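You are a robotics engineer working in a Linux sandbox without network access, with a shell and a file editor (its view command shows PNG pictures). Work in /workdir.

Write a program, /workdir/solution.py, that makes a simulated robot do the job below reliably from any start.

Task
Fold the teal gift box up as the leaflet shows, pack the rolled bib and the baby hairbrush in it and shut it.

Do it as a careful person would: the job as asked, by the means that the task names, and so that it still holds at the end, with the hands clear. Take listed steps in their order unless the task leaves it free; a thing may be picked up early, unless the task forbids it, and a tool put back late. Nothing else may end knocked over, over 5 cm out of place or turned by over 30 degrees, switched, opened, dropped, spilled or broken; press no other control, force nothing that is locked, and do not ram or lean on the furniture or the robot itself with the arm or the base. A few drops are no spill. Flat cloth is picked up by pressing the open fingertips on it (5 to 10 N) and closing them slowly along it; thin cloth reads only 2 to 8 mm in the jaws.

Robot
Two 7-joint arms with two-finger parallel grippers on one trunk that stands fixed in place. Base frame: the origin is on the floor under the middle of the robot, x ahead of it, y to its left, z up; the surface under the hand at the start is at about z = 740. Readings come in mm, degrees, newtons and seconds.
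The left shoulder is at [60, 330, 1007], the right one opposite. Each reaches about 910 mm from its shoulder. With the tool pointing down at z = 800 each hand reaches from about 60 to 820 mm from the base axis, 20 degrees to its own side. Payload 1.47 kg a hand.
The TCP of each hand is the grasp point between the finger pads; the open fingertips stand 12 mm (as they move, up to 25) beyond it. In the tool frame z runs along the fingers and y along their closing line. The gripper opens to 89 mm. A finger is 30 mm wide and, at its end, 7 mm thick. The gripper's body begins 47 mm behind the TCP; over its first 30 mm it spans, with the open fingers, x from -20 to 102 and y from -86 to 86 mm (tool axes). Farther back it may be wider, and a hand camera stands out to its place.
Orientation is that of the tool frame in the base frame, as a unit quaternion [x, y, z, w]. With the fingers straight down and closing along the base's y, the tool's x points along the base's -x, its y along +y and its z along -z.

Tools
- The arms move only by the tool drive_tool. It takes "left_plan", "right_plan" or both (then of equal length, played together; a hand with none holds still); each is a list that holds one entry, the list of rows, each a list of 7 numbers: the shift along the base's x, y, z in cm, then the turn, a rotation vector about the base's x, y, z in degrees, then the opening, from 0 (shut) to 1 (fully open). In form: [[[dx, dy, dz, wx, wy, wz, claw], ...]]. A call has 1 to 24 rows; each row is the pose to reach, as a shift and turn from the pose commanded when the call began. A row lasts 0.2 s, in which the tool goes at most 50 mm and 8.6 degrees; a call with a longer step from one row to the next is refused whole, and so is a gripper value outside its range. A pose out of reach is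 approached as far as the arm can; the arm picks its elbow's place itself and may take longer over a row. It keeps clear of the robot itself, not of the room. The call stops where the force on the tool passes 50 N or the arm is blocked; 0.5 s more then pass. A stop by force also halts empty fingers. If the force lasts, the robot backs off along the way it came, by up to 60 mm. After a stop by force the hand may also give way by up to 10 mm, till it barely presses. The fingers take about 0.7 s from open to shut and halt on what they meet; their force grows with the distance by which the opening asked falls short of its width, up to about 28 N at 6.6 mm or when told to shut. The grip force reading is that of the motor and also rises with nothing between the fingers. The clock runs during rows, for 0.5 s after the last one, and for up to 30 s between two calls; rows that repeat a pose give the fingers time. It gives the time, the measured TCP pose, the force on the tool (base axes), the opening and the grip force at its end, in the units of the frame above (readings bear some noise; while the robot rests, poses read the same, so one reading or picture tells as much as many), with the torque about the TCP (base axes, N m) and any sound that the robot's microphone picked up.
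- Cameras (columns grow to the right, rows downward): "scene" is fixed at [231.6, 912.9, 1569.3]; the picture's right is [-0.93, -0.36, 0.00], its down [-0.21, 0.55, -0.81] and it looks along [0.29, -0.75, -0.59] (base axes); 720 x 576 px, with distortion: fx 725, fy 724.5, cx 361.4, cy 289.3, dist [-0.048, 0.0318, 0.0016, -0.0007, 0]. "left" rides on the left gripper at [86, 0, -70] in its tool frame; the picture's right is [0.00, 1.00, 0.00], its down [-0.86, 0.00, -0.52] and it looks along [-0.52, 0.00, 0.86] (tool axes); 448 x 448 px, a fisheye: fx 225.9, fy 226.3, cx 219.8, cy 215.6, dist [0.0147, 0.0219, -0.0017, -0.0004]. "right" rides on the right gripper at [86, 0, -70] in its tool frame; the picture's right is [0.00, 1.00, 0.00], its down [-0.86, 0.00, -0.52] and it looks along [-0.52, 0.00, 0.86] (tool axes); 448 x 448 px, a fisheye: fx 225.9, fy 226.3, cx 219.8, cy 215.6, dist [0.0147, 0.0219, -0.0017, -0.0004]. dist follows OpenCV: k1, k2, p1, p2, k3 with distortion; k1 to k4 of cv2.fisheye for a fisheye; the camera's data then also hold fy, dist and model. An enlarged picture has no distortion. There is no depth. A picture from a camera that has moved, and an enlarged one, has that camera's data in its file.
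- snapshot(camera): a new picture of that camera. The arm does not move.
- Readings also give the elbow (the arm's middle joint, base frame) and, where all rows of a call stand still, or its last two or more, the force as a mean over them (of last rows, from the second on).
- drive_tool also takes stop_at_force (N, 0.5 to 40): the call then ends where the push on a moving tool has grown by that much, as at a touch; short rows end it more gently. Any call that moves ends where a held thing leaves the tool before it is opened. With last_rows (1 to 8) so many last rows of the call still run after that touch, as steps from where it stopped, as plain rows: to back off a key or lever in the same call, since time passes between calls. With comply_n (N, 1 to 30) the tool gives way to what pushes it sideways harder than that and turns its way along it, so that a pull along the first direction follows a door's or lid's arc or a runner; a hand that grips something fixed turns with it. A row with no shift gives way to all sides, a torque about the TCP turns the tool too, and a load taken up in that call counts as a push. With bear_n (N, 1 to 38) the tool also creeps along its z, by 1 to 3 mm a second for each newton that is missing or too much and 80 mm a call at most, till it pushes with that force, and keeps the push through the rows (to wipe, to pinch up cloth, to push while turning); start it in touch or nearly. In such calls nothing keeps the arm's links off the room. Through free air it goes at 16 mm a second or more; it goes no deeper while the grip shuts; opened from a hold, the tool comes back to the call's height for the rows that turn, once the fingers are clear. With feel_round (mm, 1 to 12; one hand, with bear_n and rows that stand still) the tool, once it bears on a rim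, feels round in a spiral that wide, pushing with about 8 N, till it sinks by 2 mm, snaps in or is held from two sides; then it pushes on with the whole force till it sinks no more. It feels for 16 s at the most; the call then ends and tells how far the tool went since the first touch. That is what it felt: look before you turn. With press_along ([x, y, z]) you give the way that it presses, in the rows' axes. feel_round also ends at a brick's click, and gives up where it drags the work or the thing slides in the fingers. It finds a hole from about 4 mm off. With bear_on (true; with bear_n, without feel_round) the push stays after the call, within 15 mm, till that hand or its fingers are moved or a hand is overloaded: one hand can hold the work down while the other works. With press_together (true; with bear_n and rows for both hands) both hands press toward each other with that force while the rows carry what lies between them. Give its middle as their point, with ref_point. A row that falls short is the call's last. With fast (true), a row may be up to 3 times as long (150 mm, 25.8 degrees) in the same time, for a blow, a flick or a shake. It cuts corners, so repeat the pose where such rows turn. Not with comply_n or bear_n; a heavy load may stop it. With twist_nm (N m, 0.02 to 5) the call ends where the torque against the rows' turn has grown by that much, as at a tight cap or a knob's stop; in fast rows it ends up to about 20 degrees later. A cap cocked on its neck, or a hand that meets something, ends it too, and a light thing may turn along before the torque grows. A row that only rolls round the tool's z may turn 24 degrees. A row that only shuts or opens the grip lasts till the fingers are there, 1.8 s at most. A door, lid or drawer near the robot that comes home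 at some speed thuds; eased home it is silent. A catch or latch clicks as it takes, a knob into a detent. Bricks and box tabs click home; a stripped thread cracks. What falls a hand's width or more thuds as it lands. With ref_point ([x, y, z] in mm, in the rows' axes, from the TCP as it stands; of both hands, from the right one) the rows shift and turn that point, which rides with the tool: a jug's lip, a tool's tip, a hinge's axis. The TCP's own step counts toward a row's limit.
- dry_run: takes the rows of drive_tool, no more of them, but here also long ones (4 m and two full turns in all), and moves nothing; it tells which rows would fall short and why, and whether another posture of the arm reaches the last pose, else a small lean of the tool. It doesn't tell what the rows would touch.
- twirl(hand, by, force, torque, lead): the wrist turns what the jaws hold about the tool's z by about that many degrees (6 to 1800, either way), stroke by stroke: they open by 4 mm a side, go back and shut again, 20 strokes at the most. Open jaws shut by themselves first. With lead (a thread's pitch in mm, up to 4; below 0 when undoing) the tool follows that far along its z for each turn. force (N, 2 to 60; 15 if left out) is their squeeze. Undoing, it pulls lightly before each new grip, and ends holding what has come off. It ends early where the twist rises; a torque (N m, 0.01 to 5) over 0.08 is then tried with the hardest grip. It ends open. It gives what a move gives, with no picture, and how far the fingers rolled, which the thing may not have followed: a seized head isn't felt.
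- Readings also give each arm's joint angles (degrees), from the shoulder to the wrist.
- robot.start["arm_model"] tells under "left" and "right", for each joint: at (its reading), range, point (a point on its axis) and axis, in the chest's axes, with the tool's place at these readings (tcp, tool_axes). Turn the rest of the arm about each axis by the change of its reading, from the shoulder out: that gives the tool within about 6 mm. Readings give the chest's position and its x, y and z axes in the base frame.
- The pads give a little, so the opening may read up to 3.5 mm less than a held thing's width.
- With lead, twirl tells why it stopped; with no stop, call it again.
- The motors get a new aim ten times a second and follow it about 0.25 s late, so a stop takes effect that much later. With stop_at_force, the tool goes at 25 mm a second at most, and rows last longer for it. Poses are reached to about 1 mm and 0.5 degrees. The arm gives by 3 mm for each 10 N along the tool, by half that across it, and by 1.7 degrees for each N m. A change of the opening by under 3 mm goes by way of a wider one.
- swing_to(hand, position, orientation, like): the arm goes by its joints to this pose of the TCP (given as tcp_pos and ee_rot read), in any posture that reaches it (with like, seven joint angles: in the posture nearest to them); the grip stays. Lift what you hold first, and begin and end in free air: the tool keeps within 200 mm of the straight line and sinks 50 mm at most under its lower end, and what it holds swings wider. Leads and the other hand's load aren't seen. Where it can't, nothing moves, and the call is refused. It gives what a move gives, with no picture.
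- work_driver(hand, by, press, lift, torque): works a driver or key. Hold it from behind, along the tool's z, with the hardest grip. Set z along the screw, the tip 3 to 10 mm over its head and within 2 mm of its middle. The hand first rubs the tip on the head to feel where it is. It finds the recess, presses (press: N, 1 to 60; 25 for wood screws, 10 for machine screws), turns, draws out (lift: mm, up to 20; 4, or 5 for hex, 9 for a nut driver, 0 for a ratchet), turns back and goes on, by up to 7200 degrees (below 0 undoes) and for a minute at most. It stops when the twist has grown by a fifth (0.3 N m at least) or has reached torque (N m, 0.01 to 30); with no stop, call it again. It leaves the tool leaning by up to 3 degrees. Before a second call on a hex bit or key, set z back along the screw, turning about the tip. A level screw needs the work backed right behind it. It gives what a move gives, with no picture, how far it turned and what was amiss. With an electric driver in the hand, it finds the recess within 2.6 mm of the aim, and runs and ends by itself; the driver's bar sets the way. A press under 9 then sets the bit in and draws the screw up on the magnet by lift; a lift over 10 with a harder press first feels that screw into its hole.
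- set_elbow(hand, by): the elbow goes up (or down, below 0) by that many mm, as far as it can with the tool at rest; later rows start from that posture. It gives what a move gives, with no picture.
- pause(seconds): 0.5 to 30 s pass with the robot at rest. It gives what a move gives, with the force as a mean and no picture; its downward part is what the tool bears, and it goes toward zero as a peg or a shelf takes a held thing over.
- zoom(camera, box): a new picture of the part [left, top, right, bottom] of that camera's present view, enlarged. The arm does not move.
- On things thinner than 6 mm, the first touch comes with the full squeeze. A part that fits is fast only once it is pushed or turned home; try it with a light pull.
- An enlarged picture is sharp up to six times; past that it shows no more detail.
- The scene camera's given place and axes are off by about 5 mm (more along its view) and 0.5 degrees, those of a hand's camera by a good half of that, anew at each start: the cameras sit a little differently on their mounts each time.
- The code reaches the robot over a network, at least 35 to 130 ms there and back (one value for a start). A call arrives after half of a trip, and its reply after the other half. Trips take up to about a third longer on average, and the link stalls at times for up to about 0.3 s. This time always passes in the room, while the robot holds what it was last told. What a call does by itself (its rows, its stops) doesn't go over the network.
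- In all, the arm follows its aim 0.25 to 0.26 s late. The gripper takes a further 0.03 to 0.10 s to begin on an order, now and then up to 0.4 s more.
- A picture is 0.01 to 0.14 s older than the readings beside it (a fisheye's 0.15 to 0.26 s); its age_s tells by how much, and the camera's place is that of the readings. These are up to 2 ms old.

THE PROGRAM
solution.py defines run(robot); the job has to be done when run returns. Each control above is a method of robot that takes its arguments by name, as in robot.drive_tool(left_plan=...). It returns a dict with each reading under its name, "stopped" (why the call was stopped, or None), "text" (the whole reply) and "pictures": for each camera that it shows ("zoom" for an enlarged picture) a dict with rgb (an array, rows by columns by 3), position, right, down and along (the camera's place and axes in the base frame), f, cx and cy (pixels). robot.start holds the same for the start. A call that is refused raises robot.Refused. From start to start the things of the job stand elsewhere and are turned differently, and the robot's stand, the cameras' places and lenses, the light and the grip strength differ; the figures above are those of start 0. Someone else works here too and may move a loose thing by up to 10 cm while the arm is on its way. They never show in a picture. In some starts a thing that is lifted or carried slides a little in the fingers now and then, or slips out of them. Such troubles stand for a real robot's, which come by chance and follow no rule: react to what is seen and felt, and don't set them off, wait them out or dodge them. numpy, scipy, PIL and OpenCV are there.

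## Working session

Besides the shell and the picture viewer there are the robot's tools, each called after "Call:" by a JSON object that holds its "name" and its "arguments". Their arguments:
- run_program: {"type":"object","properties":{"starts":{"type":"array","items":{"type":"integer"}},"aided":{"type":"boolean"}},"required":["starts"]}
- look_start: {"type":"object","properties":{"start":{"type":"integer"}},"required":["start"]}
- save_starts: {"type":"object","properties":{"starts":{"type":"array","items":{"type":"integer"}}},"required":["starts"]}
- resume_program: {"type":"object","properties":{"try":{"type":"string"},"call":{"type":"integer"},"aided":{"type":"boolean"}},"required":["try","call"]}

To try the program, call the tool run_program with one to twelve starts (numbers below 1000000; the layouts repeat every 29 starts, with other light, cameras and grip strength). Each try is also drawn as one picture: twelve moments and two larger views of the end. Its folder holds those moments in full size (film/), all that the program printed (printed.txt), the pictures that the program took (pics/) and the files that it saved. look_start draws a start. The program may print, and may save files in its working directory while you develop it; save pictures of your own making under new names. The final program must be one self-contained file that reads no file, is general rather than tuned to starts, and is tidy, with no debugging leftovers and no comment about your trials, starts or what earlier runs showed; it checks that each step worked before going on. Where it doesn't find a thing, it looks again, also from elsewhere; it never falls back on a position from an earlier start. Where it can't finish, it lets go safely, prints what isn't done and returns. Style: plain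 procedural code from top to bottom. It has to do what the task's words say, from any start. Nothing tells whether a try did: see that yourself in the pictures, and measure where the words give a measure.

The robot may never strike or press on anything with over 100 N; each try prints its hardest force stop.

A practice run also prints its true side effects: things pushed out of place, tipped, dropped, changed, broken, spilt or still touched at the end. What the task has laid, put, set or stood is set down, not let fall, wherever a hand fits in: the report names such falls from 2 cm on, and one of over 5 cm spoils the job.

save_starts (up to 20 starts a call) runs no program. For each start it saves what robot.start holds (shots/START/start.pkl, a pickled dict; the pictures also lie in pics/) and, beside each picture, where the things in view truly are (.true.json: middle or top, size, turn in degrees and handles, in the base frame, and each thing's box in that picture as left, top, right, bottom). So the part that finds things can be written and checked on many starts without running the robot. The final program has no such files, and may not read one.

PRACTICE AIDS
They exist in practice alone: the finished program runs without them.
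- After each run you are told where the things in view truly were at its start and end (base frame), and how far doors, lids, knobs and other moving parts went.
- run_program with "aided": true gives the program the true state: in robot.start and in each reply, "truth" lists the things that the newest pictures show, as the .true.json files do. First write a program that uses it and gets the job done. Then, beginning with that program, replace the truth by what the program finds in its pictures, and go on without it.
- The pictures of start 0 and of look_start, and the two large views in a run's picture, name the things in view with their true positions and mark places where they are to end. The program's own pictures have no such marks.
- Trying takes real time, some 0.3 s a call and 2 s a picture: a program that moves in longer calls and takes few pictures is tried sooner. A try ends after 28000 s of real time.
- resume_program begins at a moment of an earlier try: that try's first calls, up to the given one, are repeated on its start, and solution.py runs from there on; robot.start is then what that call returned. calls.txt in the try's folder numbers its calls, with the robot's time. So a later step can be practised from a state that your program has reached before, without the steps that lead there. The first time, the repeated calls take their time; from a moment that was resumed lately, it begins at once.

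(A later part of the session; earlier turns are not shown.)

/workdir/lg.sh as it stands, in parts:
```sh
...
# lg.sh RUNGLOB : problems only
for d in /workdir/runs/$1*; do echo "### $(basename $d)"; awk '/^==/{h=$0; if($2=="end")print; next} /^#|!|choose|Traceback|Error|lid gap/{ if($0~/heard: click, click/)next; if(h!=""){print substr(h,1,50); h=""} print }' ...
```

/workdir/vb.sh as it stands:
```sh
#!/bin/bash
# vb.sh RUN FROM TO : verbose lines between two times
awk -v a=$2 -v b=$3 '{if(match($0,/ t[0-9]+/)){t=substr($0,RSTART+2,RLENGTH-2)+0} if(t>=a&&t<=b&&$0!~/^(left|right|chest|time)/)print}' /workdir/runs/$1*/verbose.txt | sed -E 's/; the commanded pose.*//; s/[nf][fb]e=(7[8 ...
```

```bash
cd /workdir && grep -n "== [89]" runs/057_start4/log.txt | cut -c1-150; ./vb.sh 057_start4 222 310 190
```

```text
40:== 8 crease the top of the front wall t204.9 |box 0 0 1 y-0.2 t0 ns=80 nfe=82 nbe=82 fs=80 ffe=81 fbe=81
44:== 9 fold the front wall up and lock it t252.8 |box -1 -1 1 y0.0 t0 wt=10 iw=88 ns=80 nfe=82 nbe=82 fs=80 ffe=81 fbe=81
lift_edge:999 t222|F 0.3 -203.1 0.2 F 0 -6 5|L 0.0 35.7 8.7 F -1 -0 21 |box 1 -1 1 y-0.0 t0 ns=80 fs=80 
lift_edge:1001 t224|F 0.3 -202.9 0.3 F -2 -12 4|L 0.0 35.7 8.6 F 2 4 20 |box 1 -1 1 y-0.0 t0 ns=80 fs=80 
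lift_edge:1003 t225|F 0.3 -202.8 0.3 F -3 -15 6|L 0.1 35.7 8.6 F 2 8 18 |box 1 -1 1 y-0.0 t0 ns=80 fs=80 
lift_edge:1013 t229|F 0.3 -197.1 25.3 F -0 -16 4|L -0.1 36.3 8.6 F 1 8 18 |box 1 -0 1 y-0.0 t0 wt=13 iw=13 ns=80 fs=80 
lift_edge:1013 t231|F 0.3 -191.2 34.4 F -1 -13 6|L -0.2 36.4 8.6 F 3 8 19 |box -0 -0 1 y-0.0 t0 wt=17 iw=22 ns=80 fs=80 
lift_edge:1017 t232|F 0.8 -218.0 1.9 F 0 -0 0|L -0.3 36.6 8.7 F 1 -0 19 |box -0 -0 1 y-0.0 t0 wt=3 iw=6 ns=80 fs=80 
curl_inner_wall:1124 t235|F 0.0 -183.8 40.5 F -2 -8 3|L -0.2 36.5 8.7 F -0 3 20 |box -0 -0 1 y-0.0 t0 fw=4 wt=21 iw=26 ns=80 fs=80 
curl_inner_wall:1126 t238|F 0.3 -146.0 56.3 F 1 -4 2|L -0.2 36.5 8.7 F -0 4 20 |box -0 -0 1 y-0.0 t0 fw=10 wt=23 iw=64 ns=80 fs=80 
curl_inner_wall:1127 t240|F 0.0 -121.4 39.6 F 1 -2 3|L -0.3 36.6 8.7 F -0 1 20 |box -0 -0 1 y-0.0 t0 fw=4 wt=22 iw=108 ns=80 fs=80 
curl_inner_wall:1128 t242|F -2.6 -103.8 15.1 F 0 -1 3|L -0.3 36.6 8.7 F 0 2 20 |box -0 -0 1 y-0.0 t0 wt=20 iw=148 ns=80 fs=80 
curl_inner_wall:1130 t251|F 0.6 -169.9 97.7 F -1 -0 0|L -0.3 36.6 8.7 F -0 1 20 |box -0 -0 1 y-0.0 t0 wt=10 iw=88 ns=80 fs=80 
inspect:950 t253|F -2.1 -41.0 218.9 F -0 0 -1|L -0.3 36.6 8.7 F 1 1 19 |box -0 -0 1 y-0.0 t0 wt=10 iw=88 ns=80 fs=80 
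  see(curl_inner_wall) t253 [568.7  -7.8  -6. ] n340 mis 5/2807 err 0.6 1.3 y-0.0 fs=80/80 ns=81/80 wt=76/10
== 9 fold the front wall up and lock it t252.8 |box -1 -1 1 y0.0 t0 wt=10 iw=88 ns=80 fs=80 
stand_front_up:1164 t257|F 1.2 -130.1 168.7 F -1 1 1|L -0.5 35.4 8.7 F 1 2 20 |box -1 -1 1 y0.0 t0 wt=10 iw=88 ns=80 fs=80 
straighten_side:1141 t260|F -119.6 -49.3 37.0 F -1 0 0|L -0.5 35.4 8.7 F -0 1 19 |box -1 -1 1 y0.0 t0 wt=10 iw=88 ns=83 fs=80 
straighten_side:1142 t261|F -111.6 -50.1 39.8 F -2 1 0|L -0.5 35.4 8.7 F 0 1 20 |box -1 -1 1 y0.0 t0 wt=10 iw=88 ns=92 fs=80 
straighten_side:1143 t262|F -132.8 -50.8 93.0 F -1 0 1|L -0.5 35.4 8.7 F -0 0 20 |box -1 -1 1 y0.0 t0 wt=10 iw=88 ns=84 fs=80 
straighten_side:1141 t265|F 119.0 -47.5 37.1 F 1 0 0|L -0.5 35.4 8.7 F -0 1 20 |box -1 -1 1 y0.0 t0 wt=10 iw=88 ns=84 fs=84 
straighten_side:1142 t267|F 112.3 -51.4 38.9 F 2 0 0|L -0.5 35.4 8.7 F -0 0 20 |box -1 -1 1 y0.0 t0 wt=10 iw=88 ns=84 fs=91 
straighten_side:1143 t268|F 134.4 -53.3 90.9 F 0 0 -0|L -0.5 35.4 8.7 F -1 1 20 |box -1 -1 1 y0.0 t0 wt=10 iw=88 ns=84 fs=84 
stand_front_up:1169 t270|F -3.8 -126.0 34.5 F 0 -0 0 w49.8|L -0.5 35.4 8.7 F -0 1 20 |box -1 -1 1 y0.0 t0 wt=10 iw=88 ns=84 fs=84 
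stand_front_up:1170 t272|F -3.1 -132.9 32.4 F -1 -8 1 w4.3|L -0.4 35.5 8.7 F -0 1 20 |box 0 -1 1 y0.0 t0 wt=8 iw=89 ns=84 fs=84 
stand_front_up:1171 t274|F -2.2 -110.7 64.1 F -2 -7 1 w4.3|L 0.1 36.3 8.8 F 0 2 20 |box 0 -0 1 y0.0 t0 fw=36 wt=8 iw=72 ns=84 fs=84 
stand_front_up:1172 t275|F -1.6 -125.8 50.1 F 0 -7 1 w3.7|L 0.1 36.6 8.7 F -1 3 20 |box 0 -0 1 y0.0 t0 fw=18 wt=9 iw=77 ns=84 fs=84 
stand_front_up:1173 t276|F -1.7 -109.3 42.8 F -0 0 0 w88.5|L 0.0 36.5 8.8 F -1 2 20 |box 0 -0 1 y0.0 t0 fw=14 wt=9 iw=81 ns=84 fs=84 
stand_front_up:1174 t278|F -1.2 -94.1 14.4 F 1 1 0 w88.5|L 0.0 36.5 8.7 F -0 3 19 |box 0 -0 1 y0.0 t0 fw=14 wt=9 iw=81 ns=84 fs=84 
stand_front_up:1177 t282|F -0.2 -49.1 64.8 F 2 -4 1 w88.5|L 0.0 36.8 8.7 F 0 3 21 |box 0 1 1 y1.0 t0 fw=76 wt=9 iw=82 ns=82 nfe=87 fs=81 ffe=86 
stand_front_up:1179 t284|F -1.9 -62.5 54.7 F 1 -3 -1 w49.2|L 0.0 36.8 8.7 F -1 3 20 |box 0 1 1 y0.0 t0 fw=80 wt=9 iw=84 ns=82 nfe=88 fs=81 ffe=88 
roll_inner_wall:1186 t285|F -2.2 -60.5 45.8 F -0 1 6 w47.4|L 0.1 36.8 8.7 F -1 2 21 |box 0 1 1 y0.0 t0 fw=83 wt=10 iw=94 ns=82 nfe=88 fs=81 ffe=91 
   ! stopped in row 3 (right hand): the held thing left the tool
roll_inner_wall:1186 t286|F -2.8 -58.9 41.3 F 1 -1 0 w48.6|L -0.1 36.8 9.3 F 0 1 2 |box 0 1 1 y0.0 t0 fw=84 wt=10 iw=100 ns=83 nfe=88 fs=84 
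roll_inner_wall:1186 t287|F -1.5 -64.5 37.4 F -2 -1 -1 w51.8|L 0.7 36.8 8.6 F -1 4 25 |box 2 7 1 y1.0 t0 fw=62 wt=5 iw=101 ns=83 nfe=84 fs=84 ffe=85 
roll_inner_wall:1186 t289|F -1.5 -64.1 35.5 F -7 -3 9 w51.8|L 0.7 36.8 8.5 F -1 5 25 |box 2 7 1 y1.0 t0 fw=65 wt=6 iw=103 ns=83 nfe=88 fs=83 ffe=85 
roll_inner_wall:1186 t290|F -1.1 -62.6 27.5 F -6 -1 8 w50.4|L 0.7 36.7 8.5 F 1 5 24 |box 2 7 1 y1.0 t0 fw=68 wt=10 iw=109 ns=90 fs=90 ffe=88 
roll_inner_wall:1186 t292|F -0.1 -63.1 22.6 F -5 -3 14 w52.6|L 0.7 36.7 8.5 F -0 5 25 |box 2 7 1 y1.0 t0 fw=72 wt=8 iw=111 ns=91 nfe=94 fs=91 ffe=93 
roll_inner_wall:1189 t293|F 1.5 -63.8 14.5 F -2 -1 8 w54.8|L 0.8 36.7 8.5 F 0 5 26 |box 2 6 1 y1.0 t0 fw=72 wt=6 iw=113 ns=91 nfe=94 fs=91 ffe=92 
roll_inner_wall:1190 t294|F 1.7 -64.1 13.9 F -1 1 6 w55.7|L 0.8 36.7 8.5 F 0 4 26 |box 2 6 1 y1.0 t0 fw=72 wt=6 iw=113 ns=91 fs=91 
roll_inner_wall:1193 t296|F 2.6 -66.5 5.2 F -2 -2 2 w52.4|L 0.6 36.8 8.7 F -1 -6 32 |box 2 7 1 y1.0 t0 fw=70 wt=6 iw=113 ns=90 nfe=88 fs=90 ffe=88 
roll_inner_wall:1193 t298|F 3.1 -68.8 6.9 F 1 -2 -3 w46.1|L 0.6 37.0 8.7 F -3 -4 32 |box 2 7 1 y1.0 t0 fw=62 wt=4 iw=107 ns=84 nfe=85 fs=84 ffe=85 
roll_inner_wall:1193 t300|F 3.0 -69.9 5.5 F -0 -0 0 w46.1|L 0.6 37.1 8.8 F -3 -5 33 |box 2 7 1 y1.0 t0 fw=68 wt=4 iw=109 ns=86 fs=86 ffe=92 
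roll_inner_wall:1193 t301|F 3.1 -70.7 5.8 F 2 1 -6 w46.1|L 0.6 37.1 8.8 F -3 -5 34 |box 2 7 1 y1.0 t0 fw=59 wt=4 iw=109 ns=85 nfe=85 fs=85 ffe=85 
roll_inner_wall:1193 t303|F 2.9 -69.9 5.4 F 0 -0 -0 w46.1|L 0.6 37.2 8.8 F -1 -6 33 |box 2 7 1 y0.0 t0 fw=68 wt=4 iw=109 ns=86 nfe=95 fs=86 ffe=95 
roll_inner_wall:1193 t305|F 2.5 -70.1 6.0 F 2 1 -5 w46.1|L 0.6 37.3 8.8 F -3 -5 34 |box 2 7 1 y0.0 t0 fw=60 wt=4 iw=108 ns=85 nfe=85 fs=85 ffe=85 
roll_inner_wall:1193 t306|F 2.7 -70.1 5.4 F -2 -0 -1 w46.1|L 0.6 37.4 8.8 F -2 -5 33 |box 2 7 1 y0.0 t0 fw=68 wt=5 iw=109 ns=86 nfe=94 fs=86 ffe=94 
roll_inner_wall:1193 t308|F 2.8 -70.9 5.9 F 1 2 -5 w46.1|L 0.7 37.4 8.8 F -3 -5 34 |box 2 7 1 y0.0 t0 fw=59 wt=5 iw=108 ns=85 nfe=85 fs=85 ffe=85 
roll_inner_wall:1193 t310|F 2.6 -70.3 5.5 F -2 -1 0 w46.1|L 0.7 37.5 8.8 F -3 -4 33 |box 2 7 1 y0.0 t0 fw=68 wt=5 iw=108 ns=86 nfe=94 fs=86 ffe=95 
```

```bash
cd /workdir && sed -n '/== 15/,$p' runs/057_start8/log.txt | cut -c1-170 | head -30; echo; sed -n '/== 1 /,/== 2 /p' runs/057_start5/log.txt | cut -c1-150
```

```text
== 15 pack the hairbrush t501.6 |box -0 -1 1 y-0.2 t0 fw=90 wt=92 iw=87 bw=37 f=55 ns=90 nfe=90 nbe=95 nw=91 fs=90 ffe=90 fbe=95 fw=93
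  see(pack) t508 [563.5 -39.7   2.2] n612 mis 0/1783 0/1930 err 0.6 1.3 y0.2 bw=35/37 fw=93/93 f=55/55 lid=3/0 nw=88/91
  find brush [ 505.4 -284.9  147.4] 0.70 err [-58.6  38.1] -3
  find brush [ 559.  -320.3  331.6] 0.88 err [-5.   2.7] 2
  find brush [ 506.  -285.4  147.3] 0.69 err [-58.   37.6] -3
  find brush [ 559.5 -320.5  331.9] 0.88 err [-4.5  2.5] 2
  find brush [ 505.5 -285.7  147.5] 0.69 err [-58.5  37.3] -3
  find brush [ 558.9 -320.6  331.9] 0.88 err [-5.1  2.4] 2
  find brush [ 505.2 -286.2  147. ] 0.69 err [-58.8  36.8] -3
  find brush [ 559.3 -320.4  331.8] 0.88 err [-4.7  2.6] 2
  find brush [ 505.5 -286.4  147.2] 0.69 err [-58.5  36.6] -3
  find brush [ 559.  -320.2  332.2] 0.88 err [-5.   2.8] 2
# Could not pack the hairbrush: the brush could not be made out
  see(pack) t557 [563.2 -39.8   2.2] n624 mis 0/1806 0/1963 err 0.2 1.2 y0.2 bw=35/37 fw=93/93 f=53/55 lid=3/0 nw=89/91
  find brush [ 506.  -285.3  147.3] 0.70 err [-58.   37.7] -3
  find brush [ 559.5 -320.7  331.7] 0.88 err [-4.5  2.3] 2
  find brush [ 505.6 -285.9  146.9] 0.69 err [-58.4  37.1] -3
  find brush [ 559.1 -320.3  331.7] 0.88 err [-4.9  2.7] 2
  find brush [ 505.7 -285.2  147.2] 0.70 err [-58.3  37.8] -3
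  find brush [ 558.9 -320.1  332.3] 0.88 err [-5.1  2.9] 2
  find brush [ 505.3 -285.9  147.6] 0.69 err [-58.7  37.1] -2
  find brush [ 559.4 -320.6  331.9] 0.88 err [-4.6  2.4] 2
  find brush [ 505.4 -286.   147.7] 0.70 err [-58.6  37. ] -2
  find brush [ 559.1 -320.6  331.8] 0.88 err [-4.9  2.4] 2
# Could not pack the hairbrush: the brush could not be made out
  see(pack) t606 [563.1 -39.9   2.2] n616 mis 0/1800 0/1963 err 0.1 1.1 y0.2 bw=36/37 fw=93/93 f=54/55 lid=2/0 nw=88/91
  find brush [ 505.4 -286.   147. ] 0.69 err [-58.6  37. ] -3
  find brush [ 559.6 -320.6  332. ] 0.88 err [-4.4  2.4] 2
  find brush [ 505.4 -285.9  147.3] 0.69 err [-58.6  37.1] -3
  find brush [ 559.5 -320.6  331.9] 0.88 err [-4.5  2.4] 2

== 1 bring the blank and the things within reach t27.1 |box 1 0 1 y-0.4 t0 
  see(arrange) t34 [625.1 -52.7  22.3] n1274 mis 0/3641 0/3674 err -0.2 -0.7 y0.3 
  find bib [853.3 236.1  38.6] 0.78 err [3.3 3.1] 1
  find brush [ 831.8 -440.6  -14.9] 0.73 err [-0.2 13.4] -14
  choose [568. -60.   0.] [] edge 480.0 0.0 692
  see(slide_blank) t36 [625.5 -51.9  22.1] n638 mis 0/3445 0/3312 err 0.5 -0.1 y0.1 
  see(arrange) t46 [597.6 -61.    7.6] n1364 mis 0/3661 0/3833 err 0.4 -1.1 y-0.4 
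  find bib [853.2 235.3 218.8] 0.78 err [3.2 2.3] 1
  find brush [ 830.1 -443.8  348. ] 0.77 err [-1.9 10.2] -11
  choose [568. -60.   0.] [] edge 480.0 0.0 692
  see(slide_blank) t48 [598.  -60.5   7.4] n784 mis 0/3436 0/3281 err 1.0 -0.6 y-0.6 
  see(arrange) t56 [584.  -60.1   3.6] n1208 mis 0/3696 0/3833 err -0.1 -1.1 y-0.4 
  find bib [860.1 245.   40.6] 0.77 err [10.1 12. ] 3
  find brush [ 828.6 -440.9  181.4] 0.74 err [-3.4 13.1] 2
  choose [568. -60.   0.] [] edge 480.0 0.0 692
  see(slide_blank) t59 [585.1 -60.    3.6] n806 mis 0/3488 0/3240 err 1.1 -1.1 y-0.4 
  see(arrange) t66 [576.  -59.7   2.1] n1184 mis 0/3688 0/3811 err -0.1 -0.7 y0.1 
  find bib [860.  245.   40.7] 0.77 err [10. 12.] 3
  find brush [ 828.5 -440.2  180.8] 0.76 err [-3.5 13.8] 2
  choose [568. -60.   0.] [] edge 480.0 0.0 692
  see(slide_blank) t69 [576.9 -59.1   1.9] n764 mis 0/3430 0/3257 err 0.9 -0.1 y-0.1 
  see(arrange) t76 [571.  -60.4   1.3] n1164 mis 0/3700 0/3832 err -0.0 -0.4 y0.3 
  find bib [858.4 243.1  40.8] 0.79 err [ 8.4 10.1] 3
  find brush [ 826.1 -439.4  180.8] 0.75 err [-5.9 14.6] 2
  choose [571.  -60.4   1.3] [] edge 480.0 0.0 692
  find bib [849.3 230.7  40.8] 1.00 err [-0.7 -2.3] 3
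  find bib [849.4 230.   41. ] 1.00 err [-0.6 -3. ] 3
  find bib [849.1 231.2  43. ] 0.98 err [-0.9 -1.8] 5
  find bib [721.  320.8  -0.8] 1.00 err [-2.  -2.2] 2
  find brush [ 894.  -454.8  360.4] 0.65 err [62.  -0.8] 1
  find brush [ 670.5 -508.1  196.4] 0.46 err [-161.5  -54.1] 17
  find brush [ 670.  -614.8  177.3] 0.46 err [-162.  -160.8] -2
  find brush [ 894.6 -454.4  359.8] 0.69 err [62.6 -0.4] 1
  find brush [ 733.6 -507.3  353.5] 0.76 err [-98.4 -53.3] -6
  find brush [ 857.6 -450.3   23.9] 0.64 err [25.6  3.7] 25
  find brush [ 670.  -509.2  199.3] 0.44 err [-162.   -55.2] 20
  find brush [ 671.9 -611.3  169.2] 0.48 err [-160.1 -157.3] -10
  find brush [ 896.4 -454.5  358.9] 0.69 err [64.4 -0.5] -0
  find brush [ 733.7 -507.3  353.6] 0.78 err [-98.3 -53.3] -5
  find brush [ 859.3 -450.6   21.7] 0.63 err [27.3  3.4] 23
  find brush [ 669.5 -508.2  197. ] 0.45 err [-162.5  -54.2] 18
  find brush [ 670.3 -615.8  179.4] 0.48 err [-161.7 -161.8] 0
  find brush [ 895.7 -456.7   -2.5] 0.69 err [63.7 -2.7] -2
  find brush [ 733.7 -507.3  352.9] 0.78 err [-98.3 -53.3] -6
  find brush [ 858.1 -450.6   22.4] 0.63 err [26.1  3.4] 23
  find brush [ 669.6 -508.5  197.1] 0.45 err [-162.4  -54.5] 18
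  find brush [ 669.1 -603.8  159. ] 0.47 err [-162.9 -149.8] -20
  find brush [ 895.3 -457.    -2.6] 0.69 err [63.3 -3. ] -2
  find brush [ 733.7 -507.1  353.1] 0.78 err [-98.3 -53.1] -6
  find brush [ 857.6 -450.5   22.5] 0.63 err [25.6  3.5] 24
  find brush [ 671.5 -509.1  202.2] 0.44 err [-160.5  -55.1] 23
  find brush [ 670.3 -616.   179.9] 0.47 err [-161.7 -162. ] 1
  find brush [ 894.5 -455.4  358.1] 0.70 err [62.5 -1.4] -1
  find brush [ 723.  -507.2  187.5] 0.77 err [-109.   -53.2] 8
# Could not bring the blank and the things within reach: the brush could not be made out
  see(arrange) t186 [571.5 -60.6   1.3] n1168 mis 0/3697 0/3867 err 0.5 -0.6 y0.3 
  find bib [723.7 318.1 159.6] 0.72 err [ 0.7 -4.9] -17
  find brush [ 832.8 -441.6  -14.6] 0.76 err [ 0.8 12.4] -14
  choose [571.5 -60.6   1.3] [] edge 480.0 0.0 692
== 2 fold the far side up t185.7 |box -0 1 1 y-0.3 t0 
```

```bash
cd /workdir; for s in 5 8 1; do echo == $s; T=$(grep "== 8" runs/057_start$s/log.txt | sed -E 's/.* t([0-9]+)\..*/\1/'); ./vb.sh 057_start$s $((T+22)) $((T+48)) 190 | grep -E "lift_edge:101|curl" | cut -c1-170; done
```

```text
== 5
lift_edge:1013 t353|F -0.3 -195.3 25.7 F 0 -15 3|L -0.7 35.2 8.6 F 2 9 20 |box -0 2 1 y-0.1 t0 wt=12 iw=12 ns=81 fs=79 
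lift_edge:1013 t355|F -0.2 -189.0 35.1 F 1 -13 6|L -0.7 35.3 8.5 F 1 8 23 |box -0 2 1 y-0.1 t0 wt=20 iw=20 ns=81 fs=79 
lift_edge:1017 t356|F 0.0 -217.1 2.6 F 0 0 -0|L -0.8 35.4 8.7 F -2 3 24 |box -0 2 1 y-0.1 t0 wt=5 iw=5 ns=81 fs=79 
curl_inner_wall:1124 t360|F -0.4 -184.0 40.6 F -1 -7 3|L -0.8 35.4 8.7 F 0 3 20 |box -0 2 1 y-0.1 t0 fw=7 wt=21 iw=19 ns=81 fs=79 
curl_inner_wall:1126 t362|F 0.2 -146.2 55.1 F 1 -3 3|L -0.8 35.4 8.7 F -1 4 22 |box -0 2 1 y-0.1 t0 fw=9 wt=59 iw=21 ns=81 fs=79 
curl_inner_wall:1127 t364|F -0.6 -120.8 39.7 F 0 -2 3|L -0.8 35.4 8.8 F 1 0 22 |box -0 2 1 y-0.1 t0 wt=106 iw=19 ns=81 fs=79 
curl_inner_wall:1128 t366|F -1.7 -102.8 15.8 F 0 0 2|L -0.8 35.4 8.8 F 0 -0 22 |box -0 2 1 y-0.1 t0 wt=147 iw=18 ns=81 nfe=96 fs=79 ffe=96 
curl_inner_wall:1130 t374|F 0.2 -170.3 96.7 F -1 -0 -1|L -0.8 35.4 8.8 F -0 1 22 |box -0 2 1 y-0.1 t0 wt=87 iw=9 ns=81 fs=79 
  see(curl_inner_wall) t376 [569.5 -59.4   1.1] n254 mis 3/2602 err 0.5 -0.4 y0.1 fs=79/79 ns=82/81 wt=89/87
== 8
lift_edge:1013 t223|F -1.3 -194.1 27.0 F -0 -14 3|L -1.7 36.0 8.6 F 1 6 24 |box -1 2 1 y-0.1 t0 fw=2 wt=12 iw=12 ns=81 fs=79 
lift_edge:1013 t225|F -1.1 -186.8 36.7 F -0 -12 7|L -1.8 36.1 8.6 F 1 6 25 |box -1 2 1 y-0.1 t0 wt=22 iw=20 ns=81 fs=79 
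lift_edge:1017 t227|F -1.1 -214.7 4.7 F -0 -0 -0|L -1.8 36.5 9.0 F 2 -1 25 |box -1 2 1 y-0.1 t0 wt=6 iw=5 ns=81 fs=79 
curl_inner_wall:1124 t230|F 0.1 -184.6 39.7 F -1 -6 2|L -1.8 36.6 8.9 F 0 -0 23 |box -1 2 1 y-0.1 t0 fw=8 wt=19 iw=17 ns=81 fs=79 
curl_inner_wall:1126 t232|F -0.2 -146.6 54.8 F -1 -3 2|L -1.8 36.5 9.0 F 2 1 24 |box -1 2 1 y-0.1 t0 fw=10 wt=57 iw=21 ns=81 fs=79 
curl_inner_wall:1127 t234|F -0.6 -122.0 38.9 F 1 -1 2|L -1.8 36.6 9.0 F 2 -1 24 |box -0 3 1 y-0.1 t0 wt=104 iw=19 ns=81 fs=79 
curl_inner_wall:1128 t236|F -0.8 -103.9 15.5 F 1 -0 3|L -1.8 36.6 9.0 F 1 -1 25 |box -0 3 1 y-0.1 t0 wt=147 iw=18 ns=81 nfe=96 fs=79 ffe=96 
curl_inner_wall:1130 t245|F 0.2 -171.3 95.5 F 1 -0 0|L -1.9 36.7 8.9 F -0 -0 26 |box -0 3 1 y-0.1 t0 wt=87 iw=8 ns=80 fs=79 
  see(curl_inner_wall) t247 [559.7 -38.8   2. ] n294 mis 2/2725 err -0.4 -0.8 y0.0 fs=79/79 ns=80/80 wt=89/87
== 1
lift_edge:1013 t235|F 1.8 -195.5 27.6 F -1 -13 3|L 1.1 33.6 8.6 F -1 8 27 |box -1 1 1 y-0.4 t0 fw=2 wt=12 iw=12 ns=82 fs=80 
lift_edge:1013 t237|F 1.9 -187.9 37.1 F -3 -12 6|L 1.1 33.6 8.6 F -1 8 27 |box -1 1 1 y-0.4 t0 wt=22 iw=19 ns=82 fs=80 
lift_edge:1017 t238|F 3.4 -218.0 5.2 F 0 -0 -0|L 1.1 33.6 8.7 F -0 -1 26 |box -1 1 1 y-0.4 t0 wt=6 iw=5 ns=82 fs=80 
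curl_inner_wall:1124 t242|F 0.0 -183.3 40.7 F 1 -6 3|L 1.1 33.6 8.7 F -1 4 28 |box -1 1 1 y-0.4 t0 fw=6 wt=25 iw=19 ns=82 fs=80 
curl_inner_wall:1126 t244|F 0.2 -146.0 53.7 F 0 -3 0|L 1.2 33.7 8.7 F -2 3 28 |box -1 1 1 y-0.4 t0 fw=10 wt=62 iw=19 ns=82 fs=80 
curl_inner_wall:1127 t246|F -0.4 -120.7 38.5 F 1 -2 2|L 1.1 33.7 8.7 F -1 0 26 |box -1 1 1 y-0.4 t0 wt=108 iw=18 ns=82 fs=80 
curl_inner_wall:1128 t248|F -1.7 -103.2 14.4 F 0 -1 3|L 1.1 33.7 8.7 F 0 0 27 |box -1 1 1 y-0.4 t0 wt=150 iw=17 ns=82 nfe=97 fs=80 ffe=97 
curl_inner_wall:1130 t257|F -0.9 -167.9 93.8 F 0 0 -0|L 1.1 33.7 8.7 F 0 1 27 |box -1 1 1 y-0.4 t0 wt=89 iw=8 ns=81 fs=79 
  see(curl_inner_wall) t259 [570.1 -39.4   1.4] n328 mis 3/2648 err 1.0 -0.4 y0.4 fs=79/79 ns=81/81 wt=92/89
```

```bash
cd /workdir && ./vb.sh 057_start4 312 356 190 | cut -c1-175; grep -h -E "^== 9" runs/*/log.txt | sed -E 's/.*t0 //; s/ns=.*//' | sort | uniq -c
```

```text
roll_inner_wall:1197 t313|F 3.0 -60.9 8.4 F -2 -6 4 w47.9|L 0.8 37.5 8.7 F 1 5 24 |box 2 7 1 y0.0 t0 fw=76 wt=3 iw=101 ns=84 nfe=87 fs=83 ffe=87 
lock_front:1206 t314|F 2.6 -57.7 10.4 F 1 -3 1 w47.1|L 0.8 37.5 8.7 F -0 4 25 |box 2 7 1 y0.0 t0 fw=77 wt=6 iw=95 ns=84 nfe=88 fs=83 ffe=87 
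   ! stopped in row 2 (right hand): the held thing left the tool
lock_front:1207 t315|F 4.3 -54.9 61.5 F 1 -1 2 w59.3|L -0.3 36.6 9.4 F -2 1 4 |box -2 6 1 y-1.0 t0 fw=37 wt=10 iw=100 ns=85 fs=84 
lock_front:1207 t316|F -1.7 -56.3 80.3 F 0 -0 -0 w45.5|L -0.0 36.6 8.8 F -2 4 27 |box -2 6 1 y-1.0 t0 fw=39 wt=10 iw=89 ns=84 fs=84 
inspect:950 t320|F -1.1 -40.6 218.7 F -0 -0 0|L -0.0 36.6 8.8 F -3 4 26 |box -2 6 1 y-1.0 t0 fw=39 wt=10 iw=89 ns=84 fs=84 
  see(lock_front) t320 [564.4  -1.3  -7.2] n240 mis 5/2617 err -2.6 0.4 y-0.2 fs=82/84 fw=37/39 ns=88/84
# Could not fold the front wall up and lock it: the tabs did not click into their slots
back_off:1361 t322|F 5.2 -46.5 218.4 F 0 0 -0|L 5.4 28.3 9.1 F 1 1 1 |box 3 -1 1 y0.2 t0 fw=39 wt=10 iw=89 ns=84 fs=84 
back_off:1376 t323|F 19.1 -136.6 227.0 F 0 -0 0|L 4.8 27.7 9.2 F -0 1 3 |box 3 -2 1 y0.2 t0 fw=39 wt=10 iw=89 ns=84 fs=84 
back_off:1376 t326|F 18.7 -136.4 226.7 F -0 -0 0|L -6.4 118.7 228.5 F 0 0 0 |box 3 -2 2 y0.2 t0 fw=39 wt=10 iw=89 ns=84 fs=84 
pin:970 t328|F -0.4 -37.8 219.5 F -0 -0 -1|L 0.1 32.7 114.4 F -0 -0 0 |box 3 -2 2 y0.2 t0 fw=39 wt=10 iw=89 ns=84 fs=84 
inspect:950 t330|F -0.5 -40.3 220.4 F -0 1 0|L 0.2 32.5 114.7 F 0 -0 -0 |box 3 -2 2 y0.2 t0 fw=39 wt=10 iw=89 ns=84 fs=84 
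  see(pin) t330 [568.8  -3.2  -6.5] n278 mis 0/3201 err 1.7 1.0 y0.5 fs=86/84 fw=36/39 ns=83/84
pin:974 t332|F -5.6 -38.9 220.3 F 0 0 0|L -0.4 34.8 13.5 F 0 0 -0 |box -2 -1 2 y-0.5 t0 fw=39 wt=10 iw=89 ns=84 fs=84 
pin:976 t333|F -5.9 -38.9 220.5 F -0 0 0|L 0.6 36.1 8.7 F 2 -0 20 |box -2 -1 1 y-0.5 t0 fw=39 wt=10 iw=89 ns=84 fs=84 
inspect:950 t335|F -0.1 -40.3 219.7 F -0 1 0|L 0.6 36.1 8.7 F 2 -1 20 |box -2 -1 1 y-0.5 t0 fw=39 wt=10 iw=89 ns=84 fs=84 
  see(pin) t335 [569.8  -2.9  -6.4] n248 mis 5/2714 err 2.7 1.4 y0.6 fs=86/84 fw=35/39 ns=83/84
stand_front_up:1164 t339|F -0.5 -129.8 170.1 F -1 -0 1|L -0.3 35.8 8.7 F 2 -1 20 |box -3 -1 1 y-0.6 t0 fw=39 wt=10 iw=89 ns=84 fs=84 
stand_front_up:1176 t342|F 0.9 -79.8 23.4 F -1 -1 1 w88.2|L -0.3 36.0 8.7 F 1 0 20 |box -3 -0 1 y-0.6 t0 fw=34 wt=9 iw=89 ns=84 fs=84 
stand_front_up:1177 t345|F 0.3 -49.7 65.3 F 0 -2 -1 w88.4|L -0.4 36.0 8.7 F 1 -1 20 |box -3 -0 1 y-0.6 t0 fw=77 wt=9 iw=89 ns=82 nfe=87 fs=81 ffe=87 
stand_front_up:1179 t346|F -0.6 -63.7 55.9 F -0 -2 -1 w48.4|L -0.4 36.0 8.7 F 2 -1 21 |box -3 -0 1 y-0.6 t0 fw=81 wt=9 iw=89 ns=82 nfe=88 fs=81 ffe=88 
roll_inner_wall:1186 t348|F 0.7 -63.0 47.2 F 1 0 4 w46.5|L -0.4 36.1 8.7 F 1 -0 20 |box -3 -0 1 y-0.6 t0 fw=82 wt=10 iw=94 ns=82 nfe=88 fs=81 
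roll_inner_wall:1186 t349|F 0.8 -59.9 44.2 F -1 2 7 w45.8|L -0.4 36.1 8.7 F 1 -1 20 |box -3 -0 1 y-0.6 t0 fw=85 wt=10 iw=97 ns=82 fs=82 ffe=95 
   ! stopped in row 3 (right hand): the held thing left the tool
roll_inner_wall:1186 t350|F 1.2 -61.2 35.0 F -0 -0 0 w42.5|L -0.5 36.1 9.2 F -1 -1 0 |box -3 -1 1 y-0.6 t0 fw=86 wt=11 iw=110 ns=85 fs=85 
roll_inner_wall:1186 t351|F -0.3 -63.1 33.4 F 3 3 2 w43.0|L -0.1 36.1 8.6 F -3 3 29 |box -3 -1 1 y-0.6 t0 fw=86 wt=11 iw=113 ns=85 fs=85 
roll_inner_wall:1186 t353|F -2.6 -63.9 21.2 F -0 0 1 w37.2|L -0.1 36.0 8.6 F -3 3 28 |box -2 -1 1 y-0.6 t0 fw=89 wt=14 iw=127 ns=87 fs=87 
roll_inner_wall:1186 t354|F -2.4 -64.4 12.1 F -1 2 0 w32.0|L -0.1 36.0 8.6 F -3 3 29 |box -2 -1 1 y-0.6 t0 fw=90 wt=18 iw=131 ns=87 fs=87 
roll_inner_wall:1189 t355|F -1.3 -65.8 6.5 F -1 3 1 w30.9|L -0.1 35.9 8.6 F -4 2 29 |box -2 -1 1 y-0.6 t0 fw=90 wt=19 iw=132 ns=88 fs=88 
      1 wt=10 iw=88 
      1 wt=84 iw=10 
      1 wt=86 iw=9 
      1 wt=87 iw=6 
      1 wt=87 iw=8 
      1 wt=87 iw=9 
      1 wt=89 iw=8 
      3 wt=91 iw=5 
```

```bash
cd /workdir && ./vb.sh 057_start5 463 575 190 | grep -E "lift_edge|fold_panel|see\(fold|Could" | sed -E 's/ (fw=90|wt=8.|iw=9.|ns=89|fs=89|f=5.)//g' | cut -c1-150
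```

```text
  see(fold_panel) t464 [569.9 -61.    1.2] n190 mis 6/1548 err -0.1 0.0 y0.2/57
lift_edge:997 t466|F 1.0 200.2 8.8 F 2 0 18|L 151.2 214.9 6.9 F 0 0 0 |box 0 -0 2 y-0.2 t0 
lift_edge:999 t468|F 1.0 200.2 8.8 F 1 1 18|L 143.1 215.4 5.2 F 2 -1 3 |box 0 -0 2 y-0.2 t0 
lift_edge:1001 t469|F 1.1 200.2 8.8 F -5 -2 16|L 142.3 215.5 5.1 F 8 0 4 |box 0 -0 2 y-0.2 t0 
lift_edge:1003 t471|F 1.7 200.1 9.0 F -9 1 17|L 142.0 215.4 5.2 F 13 1 4 |box 0 -0 2 y-0.2 t0 
lift_edge:1013 t474|F 1.9 199.8 9.0 F -8 -0 17|L 133.5 217.1 22.3 F 11 2 1 |box 1 -1 2 y0.8 t0 fw=23
lift_edge:1013 t476|F 2.0 199.8 9.0 F -6 0 17|L 125.9 217.2 34.1 F 10 3 5 |box 1 -1 2 y0.8 t0 fw=42
lift_edge:1017 t478|F 2.0 199.8 9.0 F -0 -1 17|L 159.3 215.0 9.3 F -1 1 -0 |box 1 -1 2 y0.8 t0 fw=17
fold_panel:1043 t480|F 1.8 199.9 9.0 F 0 -0 18|L 125.9 215.0 31.2 F -1 0 0 |box 1 -1 1 y0.8 t0 fw=17
fold_panel:1044 t483|F 1.8 199.9 9.0 F 2 0 19|L 64.3 215.2 14.9 F -0 -0 -0 |box 1 -1 1 y0.8 t0 fw=17
fold_panel:1047 t489|F 1.8 199.9 9.0 F 2 1 18|L 120.5 215.3 104.6 F 0 0 -0 |box 1 -1 2 y0.8 t0 fw=17
  see(fold_panel) t491 [571.2 -61.4   2.2] n188 mis 7/1576 err 0.2 0.6 y0.2 fw=15/17/57
# Could not fold the lid's far wing: the far wing stays at only 15 degrees
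fold_panel:1042 t507|F -1.3 199.5 8.9 F 2 1 18|L 158.7 214.6 9.0 F -1 -0 -0 |box -0 -1 2 y-0.3 t0 fw=17
fold_panel:1043 t510|F -2.0 199.4 8.8 F 1 1 18|L 126.4 214.8 31.6 F -0 1 0 |box -1 -1 2 y0.7 t0 fw=17
fold_panel:1044 t513|F -2.0 199.4 8.8 F 1 1 19|L 64.5 215.4 15.5 F 0 -1 0 |box -1 -1 2 y0.7 t0 fw=17
fold_panel:1047 t519|F -2.1 199.4 8.8 F -0 -0 19|L 120.4 215.0 105.5 F -0 0 0 |box -1 -1 2 y0.7 t0 fw=17
  see(fold_panel) t521 [570.8 -59.9   2.5] n202 mis 9/1568 err 0.9 2.0 y-0.5 fw=19/17 f=60/57
# Could not fold the lid's far wing: the far wing stays at only 19 degrees
fold_panel:1042 t538|F 0.2 199.5 8.8 F 2 -1 18|L 158.7 215.9 9.1 F 0 -0 0 |box -1 -1 2 y-0.5 t0 fw=17
fold_panel:1043 t540|F -0.3 199.6 8.8 F -0 -1 19|L 131.0 215.1 33.1 F 5 -1 1 |box -1 -1 2 y0.5 t0 fw=38
fold_panel:1044 t544|F -1.2 199.9 9.0 F -1 0 19|L 65.7 213.9 17.3 F 0 -1 3 |box -1 -1 2 y0.5 t0 fw=161
fold_panel:1047 t549|F -1.2 199.9 9.0 F -0 -0 18|L 121.6 214.5 104.7 F 0 -0 0 |box -1 -1 2 y0.5 t0 fw=93
  see(fold_panel) t551 [570.7 -60.5   2.8] n142 mis 7/1400 err 0.8 1.4 y-0.2 fw=92/93 f=60/57
lift_edge:997 t554|F 0.2 199.5 9.0 F -1 0 18|L -152.7 214.8 7.1 F -0 -0 0 |box -1 -1 2 y0.2 t0 fw=93
lift_edge:999 t555|F 0.2 199.5 9.0 F -1 -1 19|L -143.5 214.7 3.6 F -2 -1 0 |box -1 -1 2 y0.2 t0 fw=93
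lift_edge:1001 t557|F 0.2 199.5 9.0 F 8 1 18|L -142.8 214.7 3.5 F -10 0 1 |box -1 -1 2 y0.2 t0 fw=93
lift_edge:1003 t558|F 0.3 199.6 9.0 F 10 -1 20|L -141.8 214.9 3.9 F -13 1 0 |box -1 -1 2 y0.2 t0 fw=93
lift_edge:1013 t562|F 0.2 199.6 9.0 F 9 -0 20|L -134.9 214.7 26.5 F -13 2 3 |box -1 -1 2 y0.2 t0 nw=31 fw=93
lift_edge:1013 t563|F 0.2 199.6 9.0 F 9 0 19|L -126.7 215.1 37.4 F -9 -0 5 |box -1 -1 2 y0.2 t0 nw=48 fw=93
lift_edge:1017 t565|F 0.2 199.5 9.0 F -1 0 18|L -159.2 214.5 7.7 F -0 1 0 |box -1 -1 2 y0.2 t0 nw=20 fw=93
fold_panel:1043 t567|F 0.7 199.4 9.0 F -0 -0 18|L -128.9 214.8 32.4 F -6 0 3 |box 0 -1 2 y0.2 t0 nw=59 fw=93
fold_panel:1044 t570|F 0.7 199.4 8.8 F 1 1 19|L -65.2 215.0 19.2 F -1 -2 3 |box 0 -1 2 y0.2 t0 nw=159 fw=93
```

```bash
cd /workdir && ./vb.sh 057_start5 798 858 220 | sed -E 's/ (fw=90|wt=8.|iw=9.|ns=89|fs=89|nw=9.|fw=9.)//g' | cut -c1-170
```

```text
set_down:796 t798|F 10.9 -25.1 114.6 F 0 -0 0 w31.4|L -56.2 365.0 239.9 F 0 1 -1 |box -1 0 1 y0.4 t0 bw=34 f=57 nbe=94 fbe=94
  find brush [566.4 -86.  183.8] 0.80 err [-0.6  1. ] 3
== 16 shut the lid t798.5 |box -1 0 1 y0.4 t0 bw=34 f=57 nbe=94 fbe=94
overview:718 t802|F -14.9 -64.4 249.1 F 0 0 0|L -56.2 364.9 240.0 F -1 -0 0 |box -1 0 1 y0.4 t0 bw=34 f=57 nbe=94 fbe=94
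overview:718 t804|F -14.7 -63.9 249.1 F 0 0 0|L -2.9 196.2 250.2 F -0 -0 1 |box -1 0 1 y0.4 t0 bw=34 f=57 nbe=94 fbe=94
pin:970 t807|F 0.0 -61.6 116.4 F 0 -0 0|L -2.6 196.0 250.2 F -0 0 0 |box -1 0 1 y0.4 t0 bw=34 f=57 nbe=94 fbe=94
pin:970 t809|F -0.1 -61.5 116.6 F 1 -0 1|L 0.7 12.5 219.7 F -1 1 0 |box -1 0 1 y0.4 t0 bw=34 f=57 nbe=94 fbe=94
inspect:950 t810|F -0.1 -61.7 116.7 F 0 -0 0|L -0.3 13.8 220.0 F 1 0 0 |box -1 0 1 y0.4 t0 bw=34 f=57 nbe=94 fbe=94
  see(pin) t810 [573.8 -62.9   2.7] n234 mis 0/2993 err 1.8 -1.0 y-0.3 bw=30/34/93 f=60/57 lid=8/-0 nw=89/91
pin:974 t812|F -0.6 -60.2 68.1 F 0 0 0|L -1.4 14.4 220.1 F 0 0 -0 |box -2 1 1 y0.3 t0 bw=34 f=57 nbe=94 fbe=94
pin:976 t813|F 0.2 -61.4 61.9 F -1 -0 15|L -1.9 14.5 220.4 F -1 0 -1 |box -2 1 2 y0.3 t0 bw=34 f=57 nbe=94 fbe=94
inspect:950 t815|F 0.2 -61.4 61.9 F 0 1 15|L -0.4 13.9 220.8 F -0 1 0 |box -2 1 2 y0.3 t0 bw=34 f=57 nbe=94 fbe=94
  see(pin) t815 [573.8 -63.    2.7] n196 mis 0/2971 err 1.7 -1.0 y-0.3 bw=30/34/93 f=60/57 lid=7/-0 nw=89/91
stand_lid_up:1269 t818|F 0.3 -61.5 61.9 F 1 1 15|L -1.2 308.4 7.1 F -0 -0 1 |box -2 1 2 y0.3 t0 bw=34 f=57 nbe=94 fbe=94
stand_lid_up:1270 t823|F 0.5 -62.4 62.1 F -0 1 16|L 0.8 92.1 143.8 F 0 1 1 |box -2 0 3 y0.3 t1 bw=85 lid=6 f=57 nbe=94 fbe=94
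tuck_lid:1329 t824|F 0.5 -62.3 62.0 F -0 -1 16|L -0.2 57.0 90.8 F -0 1 2 |box -2 0 1 y0.3 t0 bw=91 lid=41 f=56 nbe=94 fbe=94
tuck_lid:1331 t826|F 0.6 -93.4 27.0 F -1 0 -1|L 0.0 56.6 89.9 F -0 0 1 |box -4 -68 1 y-1.7 t0 bw=62 lid=20 f=56 nbe=94 fbe=94
tuck_lid:1333 t828|F 0.3 -93.3 27.4 F -1 1 -0|L 1.0 44.9 80.2 F 0 2 8 |box -3 -74 1 y-1.7 t0 bw=54 lid=45 f=82 nbe=94 fbe=94
tuck_lid:1334 t829|F 0.0 -116.5 72.7 F 0 -1 0|L 1.2 44.8 79.7 F -2 4 8 |box -2 -74 1 y-0.7 t0 bw=53 lid=46 f=82 nbe=94 fbe=94
tuck_lid:1336 t831|F -0.4 -103.9 68.6 F 0 0 -1|L 1.2 44.5 79.8 F 0 2 7 |box -2 -75 1 y-1.7 t0 bw=52 lid=46 f=82 nbe=94 fbe=94
tuck_lid:1336 t832|F 0.5 -94.7 65.0 F 0 0 0|L 1.3 44.6 79.6 F -1 2 8 |box -2 -75 1 y-1.7 t0 bw=52 lid=47 f=82 nbe=94 fbe=94
tuck_lid:1336 t834|F 0.2 -86.9 63.4 F 0 -0 1|L 1.3 44.6 79.4 F -1 3 7 |box -2 -75 1 y-1.7 t0 bw=52 lid=47 f=82 nbe=94 fbe=94
tuck_lid:1336 t835|F 0.3 -77.0 62.5 F -0 0 0|L 1.3 44.6 79.3 F -0 2 8 |box -2 -75 1 y-1.7 t0 bw=52 lid=47 f=82 nbe=94 fbe=94
tuck_lid:1338 t836|F 0.1 -76.9 62.5 F -0 -1 -1|L 1.5 43.8 76.2 F 0 2 7 |box -3 -80 1 y-0.7 t0 bw=46 lid=52 f=82 nbe=94 fbe=94
tuck_lid:1338 t837|F 0.1 -76.9 62.5 F -1 0 -1|L 1.5 42.0 72.0 F -0 2 6 |box -3 -86 1 y-0.7 t0 bw=40 lid=59 f=82 nbe=94 fbe=94
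tuck_lid:1338 t838|F 0.2 -76.9 62.5 F 0 -0 -0|L 1.5 42.0 67.9 F 0 3 5 |box -2 -89 1 y-0.7 t0 bw=35 lid=64 f=81 nbe=94 fbe=94
tuck_lid:1339 t840|F -1.0 -125.2 71.0 F -0 -0 -0|L 1.5 41.9 67.5 F -0 3 6 |box -2 -89 1 y-0.7 t0 bw=34 lid=65 f=81 nbe=94 fbe=94
shut_lid:1348 t842|F -0.6 -125.4 70.7 F 0 -0 0|L 1.4 40.0 56.6 F 1 1 4 |box -2 -97 2 y-0.7 t0 bw=20 lid=79 f=80 nbe=94 fbe=94
shut_lid:1350 t849|F -0.5 -125.4 70.6 F 0 0 -1|L 0.3 40.0 114.3 F -0 1 1 |box -2 -97 1 y-0.7 t0 bw=41 lid=47 f=58 nbe=94 fbe=94
overview:718 t855|F -0.4 -125.0 70.4 F -0 -1 -1|L -4.9 194.7 249.4 F -0 0 -0 |box -2 -97 1 y-0.7 t0 bw=41 lid=44 f=58 nbe=94 fbe=94
overview:718 t857|F -16.5 -64.9 249.1 F -1 0 0|L -5.0 194.6 249.2 F -0 -0 0 |box -2 -97 1 y-0.7 t0 bw=41 lid=44 f=58 nbe=94 fbe=94
```

```bash
cd /workdir && T=$(grep "== 16" runs/054_start3/log.txt | sed -E 's/.* t([0-9]+)\..*/\1/'); ./vb.sh 054_start3 $((T+18)) $((T+56)) 220 | sed -E 's/ (fw=90|wt=[89].|iw=[89].|ns=(89|90)|fs=(89|90)|nw=9.|fw=9.|[nf]be=9.)//g' | cut -c1-150; ls runs/057_start8/pics | wc -l; ls runs/057_start8/pics | tail -5; cat dev/ov.py
```

```text
stand_lid_up:1249 t508|F -1.0 -62.0 61.7 F 2 1 17|L 0.5 299.9 41.1 F 1 -0 -0 |box -1 0 2 y-0.2 t0 bw=36 f=58
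stand_lid_up:1250 t512|F -0.9 -62.4 61.6 F 1 0 17|L 1.2 92.4 144.0 F -0 1 1 |box -1 0 2 y-0.2 t1 bw=85 lid=6 f=58
tuck_lid:1309 t514|F -1.0 -62.3 61.5 F 2 0 16|L 0.4 56.0 89.9 F 1 1 3 |box -1 0 1 y-0.2 t0 bw=91 lid=42 f=57
tuck_lid:1311 t516|F -2.9 -92.2 26.9 F -0 -0 0|L 0.4 56.4 89.9 F 0 0 2 |box -1 0 1 y-0.2 t0 bw=91 lid=41 f=57
tuck_lid:1313 t518|F -2.9 -92.7 27.2 F -0 -2 0|L -0.4 44.7 75.8 F -0 0 2 |box -1 -1 1 y-0.2 t0 bw=91 lid=66 f=57
tuck_lid:1314 t519|F -2.8 -117.8 71.2 F 0 -1 0|L -0.5 44.3 75.4 F -1 1 2 |box -1 -1 1 y-0.2 t0 bw=91 lid=67 f=57
tuck_lid:1316 t521|F -2.2 -103.3 68.5 F -1 -2 0|L -0.5 44.7 75.9 F -0 0 4 |box -1 -1 1 y-0.2 t0 bw=90 lid=66 f=61
tuck_lid:1316 t522|F -1.5 -94.6 65.1 F -1 -2 -1|L -0.1 45.2 77.2 F -2 2 6 |box -1 -1 1 y-0.2 t0 bw=90 lid=64 f=75
tuck_lid:1316 t524|F -1.7 -87.5 62.7 F 1 -2 1|L -0.2 45.3 77.9 F -2 3 5 |box -1 -1 1 y-0.2 t0 bw=91 lid=63 f=86
tuck_lid:1316 t525|F -1.9 -78.2 61.8 F 1 -3 0|L 0.1 45.8 79.0 F -4 4 8 |box -1 -1 1 y-0.2 t0 bw=91 lid=62 f=99
tuck_lid:1318 t526|F -2.9 -77.8 61.0 F -1 -3 1|L 1.0 44.1 76.7 F -2 4 11 |box 0 -2 1 y-0.2 t0 bw=91 lid=64 f=104
tuck_lid:1318 t527|F -2.4 -77.2 62.1 F 0 -3 0|L 1.0 42.9 71.3 F 1 3 6 |box 0 -2 1 y-0.2 t0 bw=90 lid=71 f=108
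tuck_lid:1318 t528|F -2.5 -77.5 61.8 F 0 -4 -1|L 1.0 41.9 68.8 F -1 4 8 |box 0 -2 1 y-0.2 t0 bw=91 lid=74 f=109
tuck_lid:1319 t529|F -2.2 -124.9 70.7 F 0 -1 -0|L 0.7 41.1 65.9 F 0 1 4 |box 0 -2 1 y-0.2 t0 bw=90 lid=78 f=98
shut_lid:1328 t531|F -2.2 -125.2 70.4 F -1 -0 1|L 0.4 39.6 56.0 F 1 1 4 |box 0 -2 1 y-0.2 t0 bw=90 lid=90 f=90
shut_lid:1330 t539|F -2.1 -125.2 70.3 F 0 -0 -1|L -0.5 40.3 112.9 F -0 0 0 |box 0 -2 2 y-0.2 t0 bw=88 lid=94 f=86
236
435_right.png
437_left.json
437_left.png
438_right.json
438_right.png
# overlay: ov.py run state pic folds-dict
import sys,os,json,glob,pickle
exec(''.join(open(f'/workdir/src/p{i}.py').read() for i in (1,2,3,4)))
def load(f):
    h=f.split('_')[-1][:-4];p=json.load(open(f[:-4]+'.json'));p['rgb']=cv2.imread(f)[...,::-1]
    o=other(h);return make_view(h,p,{o+'_tcp_pos':[0,0,3000],o+'_elbow':[0,0,3300],o+'_ee_rot':[0,1,0,0]}),p['rgb'][...,::-1]
def state(d,n): vars(S).update(pickle.load(open(f'{d}/state{n}.pkl','rb'))[1])
def pix(v,P):
    e,A=camera(v);p=(P-e)@A.T;r=np.hypot(p[:,0],p[:,1]);return p[:,:2]*(bent(np.arctan2(r,p[:,2]),v.dist)/r)[:,None]*v.focal+v.centre
def draw(v,im,k=2):
    im=cv2.resize(im,None,fx=k,fy=k,interpolation=cv2.INTER_CUBIC)
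    for c,_ in folded(S.folds).values():
        P=np.vstack([np.linspace(a,b,8) for a,b in zip(c,np.roll(c,-1,0))])
        cv2.polylines(im,[((pix(v,to_base(P))+.5)*k*8).astype(np.int32)],True,(0,0,255),1,cv2.LINE_AA,3)
    return im
if __name__=='__main__':
    d=glob.glob('/workdir/runs/%s*'%sys.argv[1])[0];state(d,sys.argv[2]);out=[]
    if len(sys.argv)>4: S.folds.update(eval(sys.argv[4]))
    for n in sys.argv[3].split(','):
        v,im=load(glob.glob(f'{d}/pics/{n}_*.png')[0]);out.append(draw(v,im)[:700])
    cv2.imwrite('/workdir/tmp/a.png',np.hstack(out))
```

```bash
cd /workdir && ls runs/057_start8/pics/*.png | tail -48 | xargs -n1 basename | tr '\n' ' '; echo; ls runs/057_start5/pics/*.png | head -60 | xargs -n1 basename | tr '\n' ' '
```

```text
352_left.png 353_right.png 355_right.png 357_left.png 358_right.png 360_right.png 362_left.png 363_right.png 365_right.png 367_left.png 368_right.png 370_right.png 373_left.png 374_right.png 379_left.png 380_right.png 382_right.png 384_left.png 385_right.png 387_right.png 389_left.png 390_right.png 392_right.png 395_left.png 396_right.png 398_right.png 400_left.png 401_right.png 403_right.png 405_left.png 406_right.png 411_left.png 412_right.png 414_right.png 417_left.png 418_right.png 420_right.png 422_left.png 423_right.png 425_right.png 427_left.png 428_right.png 430_right.png 432_left.png 433_right.png 435_right.png 437_left.png 438_right.png 
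000_left.png 000_right.png 000_scene.png 007_left.png 008_right.png 014_left.png 015_right.png 018_left.png 019_right.png 021_left.png 022_right.png 030_left.png 031_right.png 033_left.png 034_right.png 042_left.png 043_right.png 045_left.png 046_right.png 053_left.png 054_right.png 057_left.png 058_right.png 065_left.png 066_right.png 070_left.png 072_left.png 075_left.png 086_left.png 089_right.png 091_left.png 092_right.png 095_left.png 096_right.png 098_left.png 099_right.png 101_left.png 102_right.png 105_right.png 107_left.png 108_right.png 111_left.png 112_right.png 114_left.png 115_right.png 117_left.png 118_right.png 121_right.png 123_left.png 124_right.png 126_left.png 127_right.png 130_left.png 131_right.png 133_left.png 134_right.png 136_right.png 139_left.png 140_right.png 142_left.png 
```

```bash
cd /workdir && python3 -c "
import cv2,numpy as np
f=['runs/057_start8/pics/435_right.png','runs/057_start5/pics/089_right.png','runs/057_start5/pics/102_right.png','runs/057_start5/pics/105_right.png']
im=[cv2.imread(x) for x in f]
cv2.imwrite('tmp/a.png',np.vstack([np.hstack([cv2.resize(i,None,fx=1.4,fy=1.4,interpolation=cv2.INTER_CUBIC)[:520] for i in im[k:k+2]]) for k in (0,2)]))"
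```

```text
(no output)
```

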